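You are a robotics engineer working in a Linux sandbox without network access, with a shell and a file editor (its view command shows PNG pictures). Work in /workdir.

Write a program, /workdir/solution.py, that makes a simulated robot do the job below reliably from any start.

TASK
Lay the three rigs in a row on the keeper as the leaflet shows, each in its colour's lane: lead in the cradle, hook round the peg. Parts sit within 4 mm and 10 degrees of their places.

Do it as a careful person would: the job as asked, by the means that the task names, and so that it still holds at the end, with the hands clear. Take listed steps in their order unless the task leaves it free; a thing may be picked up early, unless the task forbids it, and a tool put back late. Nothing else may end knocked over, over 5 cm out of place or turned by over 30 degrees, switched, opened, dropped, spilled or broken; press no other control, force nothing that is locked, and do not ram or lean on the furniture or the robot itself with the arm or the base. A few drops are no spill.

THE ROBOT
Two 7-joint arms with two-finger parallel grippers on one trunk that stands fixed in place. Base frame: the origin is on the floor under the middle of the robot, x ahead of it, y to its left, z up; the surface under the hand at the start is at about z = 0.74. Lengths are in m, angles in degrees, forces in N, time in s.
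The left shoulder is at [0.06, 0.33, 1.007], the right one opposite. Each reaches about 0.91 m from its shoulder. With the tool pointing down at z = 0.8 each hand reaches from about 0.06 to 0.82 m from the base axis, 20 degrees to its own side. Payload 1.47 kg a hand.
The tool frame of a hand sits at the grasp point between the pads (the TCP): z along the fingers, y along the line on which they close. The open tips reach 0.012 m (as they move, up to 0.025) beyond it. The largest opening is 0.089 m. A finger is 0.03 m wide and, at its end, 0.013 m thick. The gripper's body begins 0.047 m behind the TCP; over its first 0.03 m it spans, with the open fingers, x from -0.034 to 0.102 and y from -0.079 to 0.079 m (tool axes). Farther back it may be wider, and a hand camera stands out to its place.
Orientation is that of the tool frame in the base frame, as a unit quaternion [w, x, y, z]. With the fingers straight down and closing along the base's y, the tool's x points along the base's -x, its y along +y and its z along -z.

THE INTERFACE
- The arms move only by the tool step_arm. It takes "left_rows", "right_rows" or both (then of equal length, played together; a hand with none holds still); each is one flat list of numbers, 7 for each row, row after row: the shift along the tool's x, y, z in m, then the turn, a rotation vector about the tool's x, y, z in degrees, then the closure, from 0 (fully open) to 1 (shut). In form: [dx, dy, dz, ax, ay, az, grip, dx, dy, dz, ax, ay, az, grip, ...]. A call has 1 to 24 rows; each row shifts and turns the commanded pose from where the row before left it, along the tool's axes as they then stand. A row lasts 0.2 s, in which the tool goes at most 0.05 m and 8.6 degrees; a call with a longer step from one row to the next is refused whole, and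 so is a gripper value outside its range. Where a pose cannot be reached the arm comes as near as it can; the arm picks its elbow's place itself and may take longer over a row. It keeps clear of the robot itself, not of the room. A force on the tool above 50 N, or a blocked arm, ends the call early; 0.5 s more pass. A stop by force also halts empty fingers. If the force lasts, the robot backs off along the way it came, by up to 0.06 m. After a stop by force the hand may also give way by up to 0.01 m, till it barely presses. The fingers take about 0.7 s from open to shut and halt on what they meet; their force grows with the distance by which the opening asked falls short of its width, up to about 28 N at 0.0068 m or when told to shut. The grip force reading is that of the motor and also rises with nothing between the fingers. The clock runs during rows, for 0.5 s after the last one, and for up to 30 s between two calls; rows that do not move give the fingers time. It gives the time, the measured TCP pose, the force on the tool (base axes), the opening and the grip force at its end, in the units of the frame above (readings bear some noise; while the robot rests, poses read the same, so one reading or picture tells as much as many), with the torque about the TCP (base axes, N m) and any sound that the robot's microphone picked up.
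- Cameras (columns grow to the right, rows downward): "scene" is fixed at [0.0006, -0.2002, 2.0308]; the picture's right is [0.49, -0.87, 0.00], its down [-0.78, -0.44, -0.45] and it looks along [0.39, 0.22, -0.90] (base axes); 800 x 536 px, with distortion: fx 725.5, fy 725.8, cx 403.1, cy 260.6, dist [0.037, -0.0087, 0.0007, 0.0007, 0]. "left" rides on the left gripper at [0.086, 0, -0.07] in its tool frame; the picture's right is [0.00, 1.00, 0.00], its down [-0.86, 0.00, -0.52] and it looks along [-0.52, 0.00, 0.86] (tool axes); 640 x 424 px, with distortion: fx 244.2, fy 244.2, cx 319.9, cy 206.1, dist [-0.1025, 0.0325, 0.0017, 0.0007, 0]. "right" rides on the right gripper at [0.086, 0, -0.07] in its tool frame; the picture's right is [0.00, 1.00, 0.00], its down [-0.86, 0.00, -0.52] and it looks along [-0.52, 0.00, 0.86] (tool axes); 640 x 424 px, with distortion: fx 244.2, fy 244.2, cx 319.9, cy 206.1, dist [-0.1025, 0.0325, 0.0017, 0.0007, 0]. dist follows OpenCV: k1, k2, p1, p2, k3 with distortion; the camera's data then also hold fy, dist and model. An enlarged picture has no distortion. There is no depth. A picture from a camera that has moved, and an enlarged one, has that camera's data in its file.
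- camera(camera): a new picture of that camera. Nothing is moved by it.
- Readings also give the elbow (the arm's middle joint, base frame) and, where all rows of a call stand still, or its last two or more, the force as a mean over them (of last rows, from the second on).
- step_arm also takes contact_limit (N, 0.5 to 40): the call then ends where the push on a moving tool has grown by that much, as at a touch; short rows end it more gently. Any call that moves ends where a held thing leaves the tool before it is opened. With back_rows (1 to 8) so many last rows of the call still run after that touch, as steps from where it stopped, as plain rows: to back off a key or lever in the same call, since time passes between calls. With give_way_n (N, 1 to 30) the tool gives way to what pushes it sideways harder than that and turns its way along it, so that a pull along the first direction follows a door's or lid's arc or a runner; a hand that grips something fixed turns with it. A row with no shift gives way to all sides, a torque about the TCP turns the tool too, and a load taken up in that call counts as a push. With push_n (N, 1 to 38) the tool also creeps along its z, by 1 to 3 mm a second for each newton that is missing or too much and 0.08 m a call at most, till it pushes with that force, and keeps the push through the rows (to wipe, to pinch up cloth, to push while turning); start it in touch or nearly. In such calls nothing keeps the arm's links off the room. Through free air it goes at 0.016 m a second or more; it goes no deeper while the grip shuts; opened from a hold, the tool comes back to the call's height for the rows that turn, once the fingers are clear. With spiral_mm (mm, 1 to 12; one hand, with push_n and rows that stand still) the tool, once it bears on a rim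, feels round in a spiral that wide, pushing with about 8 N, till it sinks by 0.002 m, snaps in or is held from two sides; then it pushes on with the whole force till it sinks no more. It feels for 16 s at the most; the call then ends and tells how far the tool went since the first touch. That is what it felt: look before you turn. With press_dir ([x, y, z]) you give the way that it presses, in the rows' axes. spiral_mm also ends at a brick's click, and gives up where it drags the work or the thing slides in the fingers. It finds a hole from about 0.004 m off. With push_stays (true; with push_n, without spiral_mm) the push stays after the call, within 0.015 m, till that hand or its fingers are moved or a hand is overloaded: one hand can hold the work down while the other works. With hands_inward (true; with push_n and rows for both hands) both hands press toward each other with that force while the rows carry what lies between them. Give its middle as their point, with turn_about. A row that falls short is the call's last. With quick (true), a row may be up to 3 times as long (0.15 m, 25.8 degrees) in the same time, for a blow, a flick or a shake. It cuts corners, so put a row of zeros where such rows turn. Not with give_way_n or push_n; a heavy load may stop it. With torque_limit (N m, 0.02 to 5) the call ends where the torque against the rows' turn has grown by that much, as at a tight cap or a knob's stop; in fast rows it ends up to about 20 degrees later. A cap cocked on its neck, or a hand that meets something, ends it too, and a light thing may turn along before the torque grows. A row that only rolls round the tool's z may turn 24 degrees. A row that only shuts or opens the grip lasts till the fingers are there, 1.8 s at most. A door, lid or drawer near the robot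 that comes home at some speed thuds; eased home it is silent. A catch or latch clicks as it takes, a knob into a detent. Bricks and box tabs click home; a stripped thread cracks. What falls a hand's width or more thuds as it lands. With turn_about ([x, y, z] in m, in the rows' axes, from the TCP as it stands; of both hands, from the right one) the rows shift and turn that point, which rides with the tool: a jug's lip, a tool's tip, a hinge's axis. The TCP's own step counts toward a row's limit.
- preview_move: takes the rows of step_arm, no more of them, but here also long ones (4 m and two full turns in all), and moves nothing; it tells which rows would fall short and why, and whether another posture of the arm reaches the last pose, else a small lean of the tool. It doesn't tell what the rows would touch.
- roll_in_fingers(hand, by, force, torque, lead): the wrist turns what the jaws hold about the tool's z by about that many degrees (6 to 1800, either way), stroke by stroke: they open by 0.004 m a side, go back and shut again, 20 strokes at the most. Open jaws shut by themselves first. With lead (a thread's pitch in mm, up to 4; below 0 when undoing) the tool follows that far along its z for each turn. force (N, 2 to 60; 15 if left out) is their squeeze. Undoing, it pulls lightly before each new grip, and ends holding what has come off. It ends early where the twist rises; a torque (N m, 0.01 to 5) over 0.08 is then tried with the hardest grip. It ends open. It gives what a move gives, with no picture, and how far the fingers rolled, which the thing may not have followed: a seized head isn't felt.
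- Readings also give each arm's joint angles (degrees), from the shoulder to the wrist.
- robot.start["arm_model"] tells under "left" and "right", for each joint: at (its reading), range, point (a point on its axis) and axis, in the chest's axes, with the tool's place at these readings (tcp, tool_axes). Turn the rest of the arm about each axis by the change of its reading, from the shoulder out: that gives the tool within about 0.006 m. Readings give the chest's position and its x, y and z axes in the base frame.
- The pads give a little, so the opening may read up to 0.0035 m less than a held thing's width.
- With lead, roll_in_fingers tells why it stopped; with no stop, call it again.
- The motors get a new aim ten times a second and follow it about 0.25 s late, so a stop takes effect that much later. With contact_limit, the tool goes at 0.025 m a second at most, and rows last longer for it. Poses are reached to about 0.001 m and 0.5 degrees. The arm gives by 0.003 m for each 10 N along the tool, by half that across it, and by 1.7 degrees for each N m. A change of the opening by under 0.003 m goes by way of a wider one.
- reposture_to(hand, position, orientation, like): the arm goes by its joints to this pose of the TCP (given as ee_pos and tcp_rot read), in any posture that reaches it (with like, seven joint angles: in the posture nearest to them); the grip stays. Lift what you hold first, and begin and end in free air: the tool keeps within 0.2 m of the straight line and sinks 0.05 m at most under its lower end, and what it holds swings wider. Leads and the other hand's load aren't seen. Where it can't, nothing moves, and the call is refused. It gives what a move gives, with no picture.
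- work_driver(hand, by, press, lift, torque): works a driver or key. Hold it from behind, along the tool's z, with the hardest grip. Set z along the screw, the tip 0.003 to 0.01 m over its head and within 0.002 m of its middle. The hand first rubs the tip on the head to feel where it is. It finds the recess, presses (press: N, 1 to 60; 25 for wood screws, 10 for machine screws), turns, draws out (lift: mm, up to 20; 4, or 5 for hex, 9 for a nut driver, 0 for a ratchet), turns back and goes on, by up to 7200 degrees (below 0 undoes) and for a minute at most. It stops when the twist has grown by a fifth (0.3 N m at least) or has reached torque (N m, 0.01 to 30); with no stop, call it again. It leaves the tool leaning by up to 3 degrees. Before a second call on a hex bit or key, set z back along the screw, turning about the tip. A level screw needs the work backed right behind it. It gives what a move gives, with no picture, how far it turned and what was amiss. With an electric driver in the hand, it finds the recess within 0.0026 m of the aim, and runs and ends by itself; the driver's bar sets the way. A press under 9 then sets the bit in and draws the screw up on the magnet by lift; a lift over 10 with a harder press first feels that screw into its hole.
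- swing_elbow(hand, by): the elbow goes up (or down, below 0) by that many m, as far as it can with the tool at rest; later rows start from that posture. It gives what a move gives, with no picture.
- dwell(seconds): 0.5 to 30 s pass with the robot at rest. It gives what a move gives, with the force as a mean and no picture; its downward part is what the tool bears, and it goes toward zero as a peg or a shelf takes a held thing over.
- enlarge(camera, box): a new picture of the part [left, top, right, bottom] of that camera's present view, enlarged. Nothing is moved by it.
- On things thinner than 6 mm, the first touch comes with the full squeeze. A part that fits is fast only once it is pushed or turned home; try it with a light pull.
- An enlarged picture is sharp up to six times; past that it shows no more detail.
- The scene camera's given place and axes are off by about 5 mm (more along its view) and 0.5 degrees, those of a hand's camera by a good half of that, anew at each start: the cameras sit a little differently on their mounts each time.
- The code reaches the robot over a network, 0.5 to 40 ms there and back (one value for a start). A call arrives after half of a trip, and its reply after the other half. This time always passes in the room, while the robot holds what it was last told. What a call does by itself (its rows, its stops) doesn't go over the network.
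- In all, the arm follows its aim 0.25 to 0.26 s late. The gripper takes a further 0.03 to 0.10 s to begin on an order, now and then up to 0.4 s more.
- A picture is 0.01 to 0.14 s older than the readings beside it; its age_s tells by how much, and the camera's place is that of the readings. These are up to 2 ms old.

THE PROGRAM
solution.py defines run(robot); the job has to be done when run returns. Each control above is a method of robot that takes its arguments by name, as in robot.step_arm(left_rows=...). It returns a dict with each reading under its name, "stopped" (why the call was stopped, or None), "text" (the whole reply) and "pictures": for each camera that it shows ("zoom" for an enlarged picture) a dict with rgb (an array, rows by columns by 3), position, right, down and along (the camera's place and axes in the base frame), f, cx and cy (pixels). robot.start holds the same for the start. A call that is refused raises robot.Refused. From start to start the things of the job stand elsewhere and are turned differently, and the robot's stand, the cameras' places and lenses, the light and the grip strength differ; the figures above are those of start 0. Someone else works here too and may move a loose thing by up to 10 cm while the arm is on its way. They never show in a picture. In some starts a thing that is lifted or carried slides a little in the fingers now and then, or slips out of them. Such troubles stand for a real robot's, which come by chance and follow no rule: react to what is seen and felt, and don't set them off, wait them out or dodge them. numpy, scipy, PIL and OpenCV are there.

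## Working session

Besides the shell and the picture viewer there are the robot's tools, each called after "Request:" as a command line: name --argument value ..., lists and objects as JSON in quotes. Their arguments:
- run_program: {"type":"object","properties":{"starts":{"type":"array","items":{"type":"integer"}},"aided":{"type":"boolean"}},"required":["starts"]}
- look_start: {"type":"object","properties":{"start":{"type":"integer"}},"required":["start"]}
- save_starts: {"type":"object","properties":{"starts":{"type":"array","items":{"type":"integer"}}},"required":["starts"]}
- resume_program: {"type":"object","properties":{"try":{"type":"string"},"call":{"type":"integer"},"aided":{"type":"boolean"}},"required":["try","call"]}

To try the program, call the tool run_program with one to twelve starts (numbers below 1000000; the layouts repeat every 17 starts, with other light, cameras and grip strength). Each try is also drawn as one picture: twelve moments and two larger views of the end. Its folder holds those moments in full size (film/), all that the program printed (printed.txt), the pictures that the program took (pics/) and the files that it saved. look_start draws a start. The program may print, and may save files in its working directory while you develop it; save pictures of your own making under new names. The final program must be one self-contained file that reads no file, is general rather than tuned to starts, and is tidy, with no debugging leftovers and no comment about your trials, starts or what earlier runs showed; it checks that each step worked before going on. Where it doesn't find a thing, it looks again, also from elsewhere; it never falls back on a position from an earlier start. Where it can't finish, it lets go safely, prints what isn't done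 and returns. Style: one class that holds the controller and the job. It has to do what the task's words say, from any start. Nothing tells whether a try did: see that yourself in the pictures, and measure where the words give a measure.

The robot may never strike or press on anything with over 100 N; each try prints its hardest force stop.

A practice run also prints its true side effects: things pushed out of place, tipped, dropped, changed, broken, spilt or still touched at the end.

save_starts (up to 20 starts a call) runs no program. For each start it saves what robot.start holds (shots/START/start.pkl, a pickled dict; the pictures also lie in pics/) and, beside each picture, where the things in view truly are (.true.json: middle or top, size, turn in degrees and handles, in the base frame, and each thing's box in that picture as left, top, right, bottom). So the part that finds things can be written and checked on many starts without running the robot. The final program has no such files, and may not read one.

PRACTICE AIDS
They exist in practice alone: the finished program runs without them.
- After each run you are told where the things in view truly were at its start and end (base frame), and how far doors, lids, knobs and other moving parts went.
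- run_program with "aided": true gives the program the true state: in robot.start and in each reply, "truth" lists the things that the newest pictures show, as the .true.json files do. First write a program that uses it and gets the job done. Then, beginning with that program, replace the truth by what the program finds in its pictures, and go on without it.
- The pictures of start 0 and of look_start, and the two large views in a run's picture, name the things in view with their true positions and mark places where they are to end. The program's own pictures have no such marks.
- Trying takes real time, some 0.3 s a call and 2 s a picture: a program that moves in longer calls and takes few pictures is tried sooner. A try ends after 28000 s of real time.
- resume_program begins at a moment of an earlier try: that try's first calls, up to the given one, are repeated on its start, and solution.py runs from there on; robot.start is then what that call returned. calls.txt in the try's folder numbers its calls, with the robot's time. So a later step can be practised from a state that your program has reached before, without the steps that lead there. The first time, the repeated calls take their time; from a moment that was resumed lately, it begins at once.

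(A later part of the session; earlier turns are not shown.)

View /tmp/m.png

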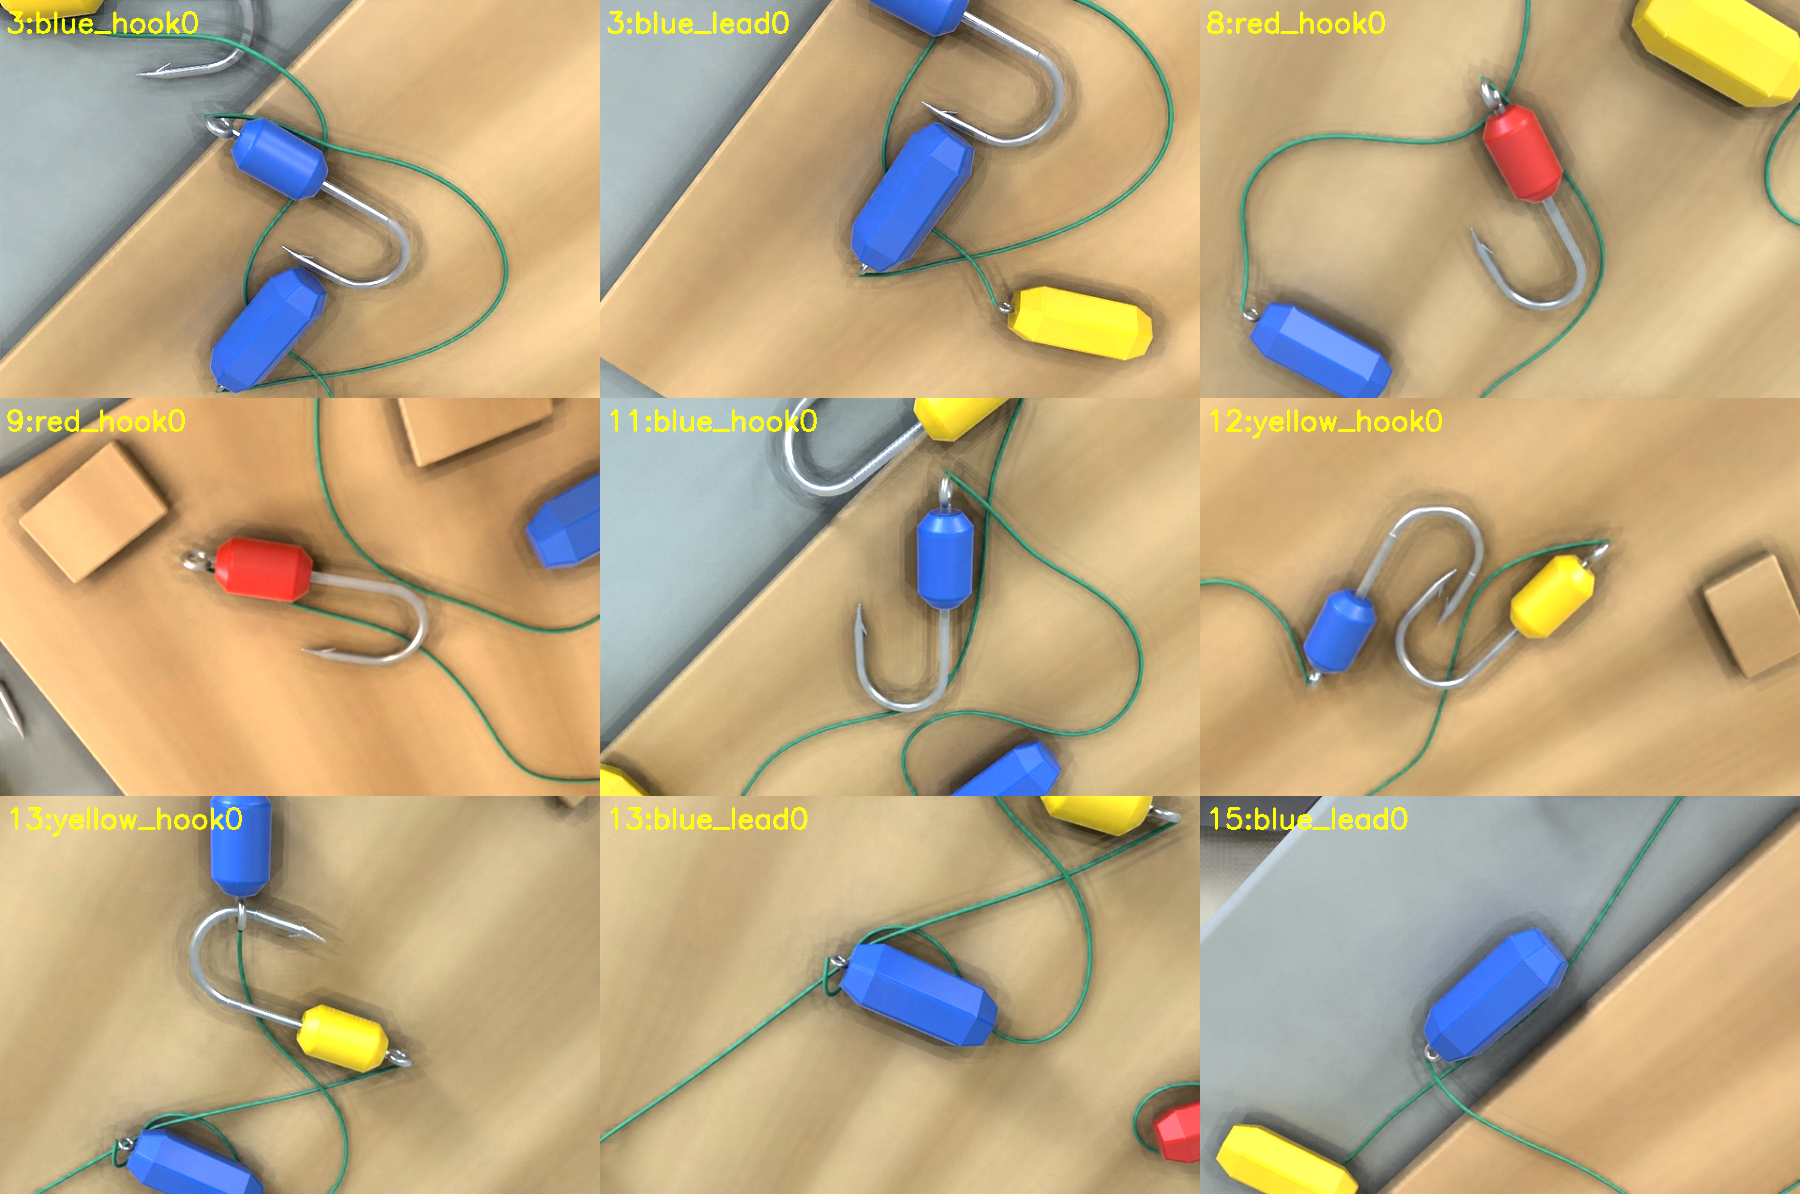

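```bash
cd /workdir; wc -l dev/p1_vision.py dev/p2_job.py dev/p3_debug.py; sed -n 1,330p dev/p1_vision.py
```

```text
  566 dev/p1_vision.py
  764 dev/p2_job.py
   85 dev/p3_debug.py
 1415 total
"""Lay three fishing rigs on their keeper: each lead in its cradle, each hook round its peg.

A pose is [x, y, z, yaw, pitch, roll] in metres and degrees. A hook's frame sits in the middle of
its bead with x toward the bend, a lead's in its middle with x toward the eye. A hand's frame sits
between the finger tips with x toward its camera and z up the fingers. The keeper's frame sits on
the middle of the yellow stripe with x toward the blue lane and y toward the pegs.
"""
from itertools import combinations, product
from types import SimpleNamespace

import cv2
import numpy as np
from scipy.ndimage import map_coordinates
from scipy.optimize import least_squares
from scipy.sparse import coo_matrix
from scipy.sparse.csgraph import dijkstra
from scipy.spatial import cKDTree
from scipy.spatial.transform import Rotation

LANES = {"red": -0.055, "yellow": 0.0, "blue": 0.055}
STRIPE = np.array([0.0077, 0.0798])     # half width and half length
PEG = np.array([0.0115, 0.1360])        # from the middle of its stripe
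KEEPER_TOP = 0.752
PART_LEVEL = 0.754                      # about where the middle of a lying part is
RESTING_ROLL = 14.0                     # a lying hook leans on its point


def lathe(profile, sides):
    """Corner points of a body round the x axis, from (x, radius) pairs."""
    turn = np.arange(sides) * 2 * np.pi / sides
    return np.array([[x, r * np.cos(a), r * np.sin(a)] for x, r in profile for a in turn])


def hook_wire(bend=0.032, radius=0.012, point=0.019):
    """Points along the middle of the hook's wire, and its direction at each."""
    arc = np.radians(np.arange(0, 181, 15))
    line = np.array([[x, 0, 0] for x in np.arange(0.017, bend - 0.001, 0.003)]
                    + [[bend + radius * np.sin(a), radius * (np.cos(a) - 1), 0] for a in arc]
                    + [[x, -2 * radius, 0] for x in np.arange(bend - 0.003, point, -0.003)])
    return line, unit(np.gradient(line, axis=0))


def unit(vectors):
    return vectors / np.maximum(np.linalg.norm(vectors, axis=-1, keepdims=True), 1e-12)


BODY = {"hook": lathe([(-0.0116, 0.004), (-0.008, 0.0069), (0.008, 0.0069), (0.0116, 0.004)], 24),
        "lead": lathe([(-0.0198, 0.006), (-0.014, 0.0091), (0.014, 0.0091), (0.0198, 0.006)], 6)}
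AREA = {"hook": 290e-6, "lead": 620e-6}  # of the coloured body's outline
WIRE, WIRE_RUN = hook_wire()
QUARTER_TURN = np.array([[0, 1], [-1, 0]])
COMPASS = np.array([[np.cos(a), np.sin(a)] for a in np.arange(32) * np.pi / 16])
RING = np.array([[0.0226 + 0.002 * c, 0, 0.002 * s] for c, s in COMPASS])  # the lead's eye


# ---------------------------------------------------------------- geometry

def wrap(angle):
    return (angle + 180.0) % 360.0 - 180.0


def axes(pose):
    return Rotation.from_euler("ZYX", np.asarray(pose)[..., 3:], degrees=True).as_matrix()


def place(pose, points):
    """Points of a pose's frame, in the base frame."""
    return np.asarray(points) @ axes(pose).T + pose[:3]


def local(pose, points):
    """Points of the base frame, in a pose's frame."""
    return (np.asarray(points) - pose[:3]) @ axes(pose)


def pose_of(position, rotation):
    return np.r_[position, Rotation.from_matrix(rotation).as_euler("ZYX", degrees=True)]


def compose(pose, inner):
    return pose_of(place(pose, inner[:3]), axes(pose) @ axes(inner))


def relative(pose, other):
    return pose_of(local(pose, other[:3]), axes(pose).T @ axes(other))


# ---------------------------------------------------------------- pictures

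def make_view(picture, mount):
    """An enlarged (distortion-free) picture with its camera and its colour masks."""
    given = Rotation.from_matrix(np.array([picture["right"], picture["down"], picture["along"]]).T)
    view = SimpleNamespace(rgb=picture["rgb"], f=picture["f"], ridges=None,
                           centre=np.array([picture["cx"], picture["cy"]]),
                           given=(np.array(picture["position"]), given.as_matrix()))
    red, green, blue = cv2.split(np.log(cv2.GaussianBlur(view.rgb, (0, 0), 0.8) + np.float32(8)))
    warm, cool = red - green, green - blue
    view.masks = {"red": (warm > 0.55) & (cool < 0.5),
                  "yellow": (cool > 0.62) & (warm < 0.45) & (warm > -0.2),
                  "blue": (cool < -0.33) & (warm < -0.15),
                  "braid": (warm < -0.35) & (cool > 0.0)}
    view.ignored = {colour: np.zeros(warm.shape, np.uint8) for colour in LANES}
    return remount(view, mount)


def remount(view, mount):
    """Correct a view's camera by the mount's error: a shift and a small turn in camera axes."""
    position, rotation = view.given
    view.position = position + rotation @ mount[:3]
    view.rotation = rotation @ Rotation.from_rotvec(mount[3:]).as_matrix()
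    return view


def depth(view, points):
    return np.maximum((np.asarray(points) - view.position) @ view.rotation[:, 2], 1e-3)


def project(view, points):
    sideways = (np.asarray(points) - view.position) @ view.rotation[:, :2]
    return sideways / depth(view, points)[..., None] * view.f + view.centre


def rays(view, pixels):
    flat = (np.asarray(pixels, float) - view.centre) / view.f
    return unit(flat @ view.rotation[:, :2].T + view.rotation[:, 2])


def on_level(view, pixels, z):
    ray = rays(view, pixels)
    return view.position + ray * (z - view.position[2]) / np.minimum(ray[..., 2:], -1e-3)


def sample(image, pixels, outside=0):
    return map_coordinates(image, [pixels[..., 1], pixels[..., 0]], order=1, cval=outside)


def disc(radius):
    size = 2 * max(1, int(round(radius))) + 1
    return cv2.getStructuringElement(cv2.MORPH_ELLIPSE, (size, size))


def silhouette(view, points):
    mask = np.zeros(view.rgb.shape[:2], np.uint8)
    corners = np.clip(project(view, points), -5000, 5000).round().astype(np.int32)
    return cv2.fillConvexPoly(mask, cv2.convexHull(corners), 1)


def contours(mask):
    found, _ = cv2.findContours(mask.astype(np.uint8), cv2.RETR_EXTERNAL, cv2.CHAIN_APPROX_NONE)
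    return [c[:, 0] for c in found if len(c) >= 12]


def off_border(view, pixels, margin=2):
    size = np.array(view.rgb.shape[1::-1])
    return ((pixels >= margin) & (pixels < size - margin)).all(-1)


# ---------------------------------------------------------------- the keeper

def spot_keeper(view):
    """The keeper's rough pose from any two of its stripes, or None."""
    stripes = {colour: [] for colour in LANES}
    for colour in LANES:
        for contour in contours(cv2.morphologyEx(view.masks[colour].astype(np.uint8), cv2.MORPH_CLOSE, disc(3))):
            flat = on_level(view, contour, KEEPER_TOP)[:, :2].astype(np.float32)
            middle, size, _ = cv2.minAreaRect(flat)
            if abs(max(size) - 2 * STRIPE[1]) < 0.012 and abs(min(size) - 2 * STRIPE[0]) < 0.008:
                stripes[colour].append(np.array(middle))
    for one, other in (("red", "blue"), ("red", "yellow"), ("yellow", "blue")):
        for start, end in product(stripes[one], stripes[other]):
            across = (end - start) / (LANES[other] - LANES[one])
            if abs(np.linalg.norm(across) - 1) < 0.1:
                yaw = np.degrees(np.arctan2(across[1], across[0]))
                return np.r_[start - LANES[one] * across, KEEPER_TOP, yaw, 0, 0]
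    return None


def fit_keeper(views, mount, keeper, free):
    """Fit a camera's mount error and the keeper's pose, as far as named in free, to the stripes' edges.

    Returns both, and the median misfit in metres.
    """
    def outside(view, pixels, pose, lane):
        flat = local(pose, on_level(view, pixels, pose[2]))[:, :2] - [lane, 0]
        return (np.abs(flat) - STRIPE).max(1)

    def misfits(x, edges):
        pose = keeper + np.r_[x[6:10], 0, 0]
        return np.concatenate([outside(remount(view, mount + x[:6]), pixels, pose, lane)
                               - x[10] * depth(view, pose[:3]) / view.f
                               for view, pixels, lane in edges])

    spread = np.r_[[0.003] * 3, [0.006] * 3, [0.02, 0.02, 0.0005, 3.0], 1.0]
    for name, entries in (("mount", [0, 1, 2, 3, 4, 5, 8]), ("keeper", [6, 7, 8, 9])):
        spread[entries] *= 1.0 if name in free else 1e-3
    x, edges = np.zeros(11), []
    for view in views:
        for colour, lane in LANES.items():
            pixels = np.vstack(contours(view.masks[colour]) + [np.zeros((0, 2))])[::4]
            pixels = pixels[off_border(view, pixels)]
            edges.append((view, pixels[np.abs(misfits(x, [(view, pixels, lane)])) < 0.015], lane))
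    if sum(len(pixels) for _, pixels, _ in edges) < 150:
        return mount, keeper, np.inf
    for scatter in (0.008, 0.003, 0.001, 0.0005, 0.0003, 0.0003):
        weights = 1 / (1 + (misfits(x, edges) / scatter) ** 2) / 0.0006
        x = least_squares(lambda x: np.r_[misfits(x, edges) * weights, x / spread], x, x_scale=spread).x
    return mount + x[:6], keeper + np.r_[x[6:10], 0, 0], np.median(np.abs(misfits(x, edges)))


def ignore_keeper(view, keeper):
    """Mark the keeper's stripes and pegs, so that they are not taken for parts."""
    margin = 0.001 + 0.006 * depth(view, keeper[:3])
    corners = np.array([[x, y, 0] for x in (-1, 1) for y in (-1, 1)]) * np.r_[STRIPE + margin, 0]
    peg = np.array([np.r_[PEG + (0.010 + margin) * way, z] for way in COMPASS for z in (0.005, 0.015)])
    for colour, lane in LANES.items():
        for points in (corners, peg):
            points = place(keeper, points + [lane, 0, 0])
            if depth(view, points).min() > 0.02:
                view.ignored[colour] |= silhouette(view, points)


# ---------------------------------------------------------------- the parts

def body_mask(view, colour, scale):
    """A colour's pixels off the keeper's markings, with the gaps under braid and wire closed."""
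    mask = (view.masks[colour] & (view.ignored[colour] == 0)).astype(np.uint8)
    mask = cv2.morphologyEx(mask, cv2.MORPH_OPEN, disc(0.0006 * scale))
    return cv2.morphologyEx(mask, cv2.MORPH_CLOSE, disc(0.0018 * scale))


def blobs(view, colour, near):
    """Compact patches of a colour, each with its ray, place and true area if it lies flat."""
    found = []
    for contour in contours(body_mask(view, colour, view.f / depth(view, near))):
        middle, size, angle = cv2.minAreaRect(contour)
        if max(size) < 4 * min(size) and off_border(view, contour).all():
            ray, spot = rays(view, middle), on_level(view, middle, PART_LEVEL)
            area = cv2.contourArea(contour) + len(contour) / 2
            area *= (depth(view, spot) / view.f) ** 2 * (ray @ view.rotation[:, 2])
            found.append(SimpleNamespace(origin=view.position, ray=ray, spot=spot, area=area))
    return found


def triangulate(sightings):
    """The point nearest to the blobs' rays, and how far the worst ray passes from it."""
    across = [np.eye(3) - np.outer(s.ray, s.ray) for s in sightings]
    point = np.linalg.lstsq(sum(across), sum(a @ s.origin for a, s in zip(across, sightings)),
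                            rcond=None)[0]
    return point, max(np.linalg.norm(a @ (point - s.origin)) for a, s in zip(across, sightings))


def extents(view, colour, region, scale):
    """How far a colour reaches within a region in each compass direction, in pixels.

    Also tells for each direction whether that end is in plain view.
    """
    pixels = np.vstack(contours(body_mask(view, colour, scale) & region) + [np.zeros((0, 2), int)])
    if len(pixels) == 0:
        return np.full(len(COMPASS), -1e6), np.zeros(len(COMPASS), bool)
    ends = pixels[(pixels @ COMPASS.T).argmax(0)]
    unknown = cv2.dilate(view.ignored[colour] | (1 - region), disc(3))
    plain = off_border(view, ends) & (unknown[ends[:, 1], ends[:, 0]] == 0)
    return (ends * COMPASS).sum(1) + 0.5, plain


def extent_misfit(view, seen, points, scale):
    """Seen less modelled extents in metres; a hidden end only counts where it sticks out."""
    reach, plain = seen
    misfit = (reach - (project(view, points) @ COMPASS.T).max(-2)) / scale
    return np.where(plain, misfit, np.maximum(misfit, 0))


RIDGE_SCALE = 2500.0    # pixels per metre in the ridge maps
RIDGE_TURNS = 12


def ridge_maps(view, middle):
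    """For each direction, how much each spot round a hook looks like the middle of a bare wire."""
    zoom = RIDGE_SCALE * depth(view, middle) / view.f
    size = int(0.14 * RIDGE_SCALE)
    shift = size / 2 - project(view, middle) * zoom
    smooth = cv2.GaussianBlur(np.log(view.rgb + np.float32(20)), (0, 0), max(0.7, 0.6 / zoom))
    coloured = np.any(list(view.masks.values()), axis=0).astype(np.float32)
    image, coloured = (cv2.warpAffine(source, np.c_[zoom * np.eye(2), shift], (size, size),
                                      borderMode=cv2.BORDER_REPLICATE) for source in (smooth, coloured))
    bare = 1 - cv2.dilate(coloured, disc(2))
    gx, gy = (cv2.Sobel(image, cv2.CV_32F, dx, 1 - dx, scale=1 / 8) * bare[..., None] for dx in (1, 0))
    xx, xy, yy = (gx * gx).sum(2), (gx * gy).sum(2), (gy * gy).sum(2)
    grid = np.mgrid[-5:6, -5:6].astype(np.float32)
    maps = []
    for angle in np.arange(RIDGE_TURNS) * np.pi / RIDGE_TURNS:
        c, s = np.float32(np.cos(angle)), np.float32(np.sin(angle))
        crosswise = np.maximum(xx * s * s - 2 * xy * c * s + yy * c * c, 0)
        edge = np.maximum(np.sqrt(crosswise) - np.sqrt(np.maximum(xx + yy - crosswise, 0)), 0)
        edge /= edge + 0.05
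        along, across = grid[1] * c + grid[0] * s, grid[0] * c - grid[1] * s
        kernel = np.exp(-0.5 * ((along / 4) ** 2 + (across / 0.9) ** 2)).round(3)
        edge = cv2.filter2D(edge, -1, kernel / kernel.sum())
        bands = [cv2.warpAffine(edge, np.float32([[1, 0, -s * offset], [0, 1, c * offset]]), edge.shape[::-1])
                 for offset in (2.3, -2.3, 7, -7)]
        maps.append(np.minimum(bands[0], bands[1]) - (bands[2] + bands[3]) / 4)
    return SimpleNamespace(maps=np.array(maps) * (1 - coloured), zoom=zoom, shift=shift, middle=middle)


def ridge_strength(view, middle, pixels, runs):
    """The ridge maps at these pixels, for wire running in these picture directions."""
    if view.ridges is None or np.linalg.norm(view.ridges.middle - middle) > 0.012:
        view.ridges = ridge_maps(view, middle)
    turn = np.round(np.arctan2(runs[..., 1], runs[..., 0]) / np.pi * RIDGE_TURNS) % RIDGE_TURNS
    at = pixels * view.ridges.zoom + view.ridges.shift
    turn = np.broadcast_to(turn, at.shape[:-1])
    return map_coordinates(view.ridges.maps, [turn, at[..., 1], at[..., 0]], order=1)


def trace_wire(view, pose, scale, span):
    """Where the wire is seen beside its modelled points: pixels, normals and weights."""
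    pixels = project(view, place(pose, WIRE))
    runs = unit(project(view, place(pose, WIRE + 0.001 * WIRE_RUN)) - pixels)
    normals = runs @ QUARTER_TURN
    offsets = np.linspace(-span, span, 41) * scale
    across = pixels[:, None] + offsets[:, None] * normals[:, None]
    profile = ridge_strength(view, pose[:3], across, runs[:, None])
    peak = profile.max(1)
    top = np.maximum(profile - 0.7 * peak[:, None], 0) + 1e-9
    pixels = pixels + (top @ offsets / top.sum(1))[:, None] * normals
    return pixels, normals, np.clip(peak / 0.2, 0, 1)


def search_turn(views, colour, kind, middle):
    """The best of many orientations for a part with this middle."""
```

```bash
cd /workdir; sed -n '331,$p' dev/p1_vision.py
```

```text
    poses = np.array([[*middle, yaw, pitch, 0] for yaw in range(0, 360, 4)
                      for pitch in range(-32, 33, 8)], float)
    cost = 0.1 * (poses[:, 4] / 30) ** 2
    for view in views:
        scale = view.f / depth(view, middle)
        around = np.linalg.norm(BODY[kind], axis=1).max() + 0.004
        ball = middle + around * COMPASS @ view.rotation[:, :2].T
        seen = extents(view, colour, silhouette(view, ball), scale)
        misfit = extent_misfit(view, seen, BODY[kind] @ axes(poses).transpose(0, 2, 1) + middle, scale)
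        shift = misfit @ COMPASS * 2 / len(COMPASS)
        cost += np.abs(misfit - shift @ COMPASS.T).mean(1) / 0.002
    if kind == "lead":
        return poses[cost.argmin()]
    likely, rolls = np.argsort(cost)[:300], np.arange(-165, 181, 15)
    poses, cost = np.repeat(poses[likely], len(rolls), 0), np.repeat(cost[likely], len(rolls))
    poses[:, 5] = np.tile(rolls, len(likely))
    turned = axes(poses).transpose(0, 2, 1)
    for view in views:
        scale = view.f / depth(view, middle)
        pixels = project(view, WIRE @ turned + middle)
        runs = project(view, (WIRE + 0.001 * WIRE_RUN) @ turned + middle) - pixels
        # Wire that is foreshortened, or that hides the other leg, is worth less.
        apart = np.abs(((pixels[:, -1] - pixels[:, 0]) @ QUARTER_TURN * unit(runs[:, 0])).sum(1)) / scale
        worth = np.linalg.norm(runs, axis=2) / (0.001 * scale) * np.clip(0.4 + apart / 0.015, 0, 1)[:, None]
        cost -= (worth * (np.minimum(ridge_strength(view, middle, pixels, runs), 0.2) - 0.03)).mean(1) / 0.05
    return poses[cost.argmin()]


def search_wire(view, colour, near):
    """The likeliest pose of a hook lying flat round a place, also with its bead on a like colour."""
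    steps = np.arange(-0.036, 0.0361, 0.0012)
    shifts = np.array([[x, y, 0] for x in steps for y in steps])
    coloured = sample(view.masks[colour].astype(np.float32), project(view, near + shifts)) > 0.5
    shifts = np.vstack([shifts[coloured], np.zeros(3)])
    best, most = None, -np.inf
    for yaw, roll in product(range(0, 360, 5), (RESTING_ROLL, 180 - RESTING_ROLL)):
        pose = np.r_[near, yaw, 0, roll]
        wire = place(pose, WIRE)
        runs = project(view, place(pose, WIRE + 0.001 * WIRE_RUN)) - project(view, wire)
        scores = np.minimum(ridge_strength(view, near, project(view, wire + shifts[:, None]), runs), 0.2).mean(1)
        if scores.max() > most:
            best, most = pose + np.r_[shifts[scores.argmax()], 0, 0, 0], scores.max()
    return best


def fit_part(views, colour, kind, pose, spread=(0.01, 0.01, 0.003, 30, 15, 30)):
    """Refine a part's pose, which is known to about spread, on its outline and its wire.

    Returns the pose with the outline's misfit in metres and the share of wire that was seen.
    """
    prior = pose
    scales = [view.f / depth(view, pose[:3]) for view in views]

    def misfits(pose):
        body, wire = place(pose, BODY[kind]), place(pose, WIRE)
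        return (np.concatenate([extent_misfit(view, seen, body, scale)
                                for view, seen, scale in zip(views, outlines, scales)]),
                np.array([((project(view, wire) - pixels) * normals).sum(1) * weights / scale
                          for view, (pixels, normals, weights), scale in zip(views, traces, scales)]))

    def residuals(pose):
        outline, wire = misfits(pose)
        return np.r_[outline / 0.0005, wire.ravel() / 0.0004, (pose - prior) / spread]

    for span in (0.005, 0.003, 0.002):
        outlines = [extents(view, colour, cv2.dilate(silhouette(view, place(pose, BODY[kind])),
                                                     disc(span * scale)), scale)
                    for view, scale in zip(views, scales)]
        traces = [trace_wire(view, pose, scale, span) for view, scale in zip(views, scales)
                  if kind == "hook"]
        pose = least_squares(residuals, pose, loss="soft_l1", x_scale=[0.001] * 3 + [2] * 3).x
    outline, wire = misfits(pose)
    plain = np.concatenate([seen[1] for seen in outlines])
    shares = [np.mean(weights * (np.abs(off) < 0.001)) for (_, _, weights), off in zip(traces, wire)]
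    unseen = 0.0 if min(shares, default=0) > 0.7 else np.inf
    return SimpleNamespace(pose=pose, wire=min(shares, default=1.0), views=len(views),
                           misfit=np.abs(outline[plain]).mean() if plain.mean() > 0.25 else unseen)


def eye_likeness(view, pose):
    """How much the front of this lead pose shows a metal eye with the braid at it."""
    scale = view.f / depth(view, pose[:3])
    grey = cv2.GaussianBlur(np.log(view.rgb.mean(2, dtype=np.float32) + 20), (0, 0), 0.0002 * scale)
    edges = np.hypot(*np.gradient(grey)) * 0.001 * scale
    coloured = np.any([view.masks[colour] for colour in LANES], axis=0).astype(np.uint8)
    edges *= cv2.dilate(coloured, disc(0.0007 * scale)) == 0
    patch = np.concatenate([COMPASS * r for r in np.linspace(0.15, 1, 8)])
    eye = project(view, place(pose, [0.0232, 0, 0]))
    metal = sample(np.minimum(edges, 0.6), eye + patch * 0.0025 * scale).mean()
    braid = sample(view.masks["braid"].astype(np.float32), eye + patch * 0.007 * scale).mean()
    return metal + min(braid, 0.05)


def ring_roll(view, pose):
    """The roll of a lead, 0 or 60 degrees either way, from its eye ring as seen before its nose."""
    scale = view.f / depth(view, pose[:3])
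    nose = cv2.erode(silhouette(view, place(pose, BODY["lead"])), disc(0.0005 * scale)) > 0
    pixels = np.argwhere(nose & ~view.masks["braid"])[:, ::-1]
    pixels = pixels[np.linalg.norm(pixels - project(view, place(pose, RING.mean(0))), axis=1) < 0.004 * scale]
    image = cv2.GaussianBlur(np.log(view.rgb + np.float32(20)), (0, 0), 0.0001 * scale)
    tint = np.ptp(image, axis=2)
    metal = tint[pixels[:, 1], pixels[:, 0]] < 0.6 * np.median(tint[nose])
    wire = 0.0007 * scale

    def likeness(ring):
        cover = cKDTree(ring).query(pixels)[0] < wire
        ends = ring[(ring @ COMPASS.T).argmax(0)]
        step = np.linalg.norm([sample(image[..., channel], ends + 0.75 * wire * COMPASS)
                               - sample(image[..., channel], ends + 1.25 * wire * COMPASS)
                               for channel in range(3)], axis=0)
        return (cover & metal).sum() / ((cover | metal).sum() + 1) + 2 * np.mean(step / (step + 0.2))

    rings = {roll: project(view, place(pose + [0, 0, 0, 0, 0, roll], RING)) for roll in (0, 60, -60)}
    shifts = np.array(list(product(np.linspace(-0.001, 0.001, 11), repeat=2))) * scale
    return max(rings, key=lambda roll: max(likeness(rings[roll] + shift) for shift in shifts))


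def find_part(views, colour, kind, near):
    """A part's pose from close views with no knowledge of how it is turned, or None."""
    sightings = []
    for view in views:
        def oddness(blob):
            return abs(np.log(blob.area / AREA[kind])) + np.linalg.norm((blob.spot - near)[:2]) / 0.06
        blob = min(blobs(view, colour, near), key=oddness, default=None)
        if blob is None or oddness(blob) > 1.6:
            return None
        sightings.append(blob)
    middle = triangulate(sightings)[0] if len(views) > 1 else \
        on_level(views[0], project(views[0], sightings[0].spot), near[2])
    pose = search_turn(views, colour, kind, middle)
    fit = fit_part(views, colour, kind, pose)
    if kind == "lead":
        other_way = compose(fit.pose, np.array([0, 0, 0, 180.0, 0, 0]))
        fit.eye = sum(eye_likeness(view, fit.pose) - eye_likeness(view, other_way) for view in views)
        if fit.eye < 0:
            fit.pose, fit.eye = other_way, -fit.eye
    return fit


def measure_part(views, colour, kind, expected):
    """The best fit of a part round an expected pose, or None, and whether it can be trusted."""
    def worth(fit):
        return fit.wire + (fit.misfit < 0.0007 and abs(fit.pose[4]) < 35) - 0.15 * (fit.views == 1)

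    def tries():
        if kind == "hook":
            yield fit_part(views, colour, kind, expected)
        yield find_part(views, colour, kind, expected[:3])
        if kind == "hook":
            pose = search_wire(views[-1], colour, expected[:3])
            yield fit_part(views, colour, kind, pose)
            if max(map(worth, fits)) < 1.55:
                # A hook that creeps between the views fits the last one only.
                for fit in (fit_part(views[-1:], colour, kind, pose, (0.01, 0.01, 0.001, 30, 5, 10)),
                            find_part(views[-1:], colour, kind, expected[:3])):
                    yield fit if fit is not None and abs(fit.pose[2] - expected[2]) < 0.005 else None

    fits = []
    for fit in filter(None, tries()):
        fits.append(fit)
        if worth(fit) > 1.8:
            break
    best = max(fits, key=worth, default=None)
    return best, best is not None and worth(best) > 1.55


def match_parts(views, colour, known):
    """Add rough poses of a rig's missing parts, from patches at table height in two overviews."""
    seen = [blobs(view, colour, on_level(view, np.array(view.rgb.shape[1::-1]) / 2, PART_LEVEL))
            for view in views]
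    patches = []
    for i, j in combinations(range(len(views)), 2):
        for pair in product(seen[i], seen[j]):
            point, miss = triangulate(pair)
            small, large = sorted(blob.area for blob in pair)
            if (miss < 0.004 and -0.02 < point[2] - PART_LEVEL < 0.028 and pair[0].ray @ pair[1].ray < 0.99
                    and small > AREA["hook"] / 2 and large < 2 * min(small, AREA["lead"])
                    and all(np.linalg.norm(point - patch.point) > 0.012 for patch in patches)
                    and all(np.linalg.norm(point - pose[:3]) > 0.02 for pose in known.values())):
                patches.append(SimpleNamespace(point=point, area=large, views=[views[i], views[j]]))
    found, best = dict(known), 0.3
    for patch in [] if "hook" in known else patches:
        fit = find_part(patch.views, colour, "hook", patch.point) if patch.area < 1.6 * AREA["hook"] else None
        if fit is not None and fit.wire > best:
            found["hook"], best = fit.pose, fit.wire
    others = [p for p in patches if "hook" not in found or np.linalg.norm(p.point - found["hook"][:3]) > 0.012]
    if others and "lead" not in known:
        patch = min(others, key=lambda patch: abs(np.log(patch.area / AREA["lead"])))
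        fit = find_part(patch.views, colour, "lead", patch.point)
        found["lead"] = np.r_[patch.point, 0, 0, 0] if fit is None else fit.pose
    return found


def braid_mask(view, ends):
    """The pixels of the braid between two points: the cheapest way along thin green lines and under parts."""
    red, green, _ = cv2.split(np.log(cv2.GaussianBlur(view.rgb.astype(np.float32), (0, 0), 0.7) + 20))
    line = cv2.morphologyEx(green - red, cv2.MORPH_TOPHAT, disc(3))
    line = np.clip((line - np.median(line)) / 0.08, 0, 1)
    line[np.any([view.masks[colour] for colour in LANES], axis=0)] = 0.6
    cost = (1 + 12 * (1 - line) ** 2).ravel()
    index = np.arange(line.size).reshape(line.shape)
    links = ((index[:-1], index[1:], 1), (index[:, :-1], index[:, 1:], 1),
             (index[:-1, :-1], index[1:, 1:], 1.4), (index[1:, :-1], index[:-1, 1:], 1.4))
    one, other, length = np.hstack([np.broadcast_arrays(a.ravel(), b.ravel(), c) for a, b, c in links])
    one, other = one.astype(int), other.astype(int)
    graph = coo_matrix((length * (cost[one] + cost[other]) / 2, (one, other)), shape=(line.size,) * 2)
    columns, rows = np.clip(project(view, ends), 0, np.array(line.shape[::-1]) - 1).astype(int).T
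    detour = dijkstra(graph.tocsr(), directed=False, indices=index[rows, columns]).sum(0)
    return (detour < detour.min() + 8).reshape(line.shape)


def lying_on(view, colour, ends):
    """The colours of other rigs that have a part on or right by the braid between two points."""
    scale = view.f / depth(view, ends.mean(0))
    zone = cv2.dilate(braid_mask(view, ends).astype(np.uint8), disc(0.005 * scale))
    return [other for other in LANES if other != colour and (body_mask(view, other, scale) & zone).any()]


def clutter_map(views, keeper):
    """A function that tells how many edges lie round a line between two points of the keeper's frame."""
    step, half = 0.002, 0.7
    xs = np.arange(-half, half, step)
    grid = place(keeper, np.stack([*np.meshgrid(xs, xs, indexing="ij"), np.zeros((len(xs),) * 2)], -1))
    maps = []
    for view in views:
        image = cv2.GaussianBlur(np.log(view.rgb + np.float32(20)), (0, 0), 0.8)
        edges = np.linalg.norm(np.gradient(image, axis=(0, 1)), axis=(0, 3)) > 0.06
        edges = edges + 3.0 * np.any([view.masks[colour] for colour in LANES], axis=0)
        maps.append(sample(edges, project(view, grid), outside=1))
    spread = cv2.GaussianBlur(np.min(maps, axis=0), (0, 0), 0.022 / step)

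    def clutter(ends):
        at = ((np.linspace(*ends, 5) + half) / step).astype(int)
        return spread[at[:, 0], at[:, 1]] @ [4, 1, 1, 1, 2]

    return clutter
```

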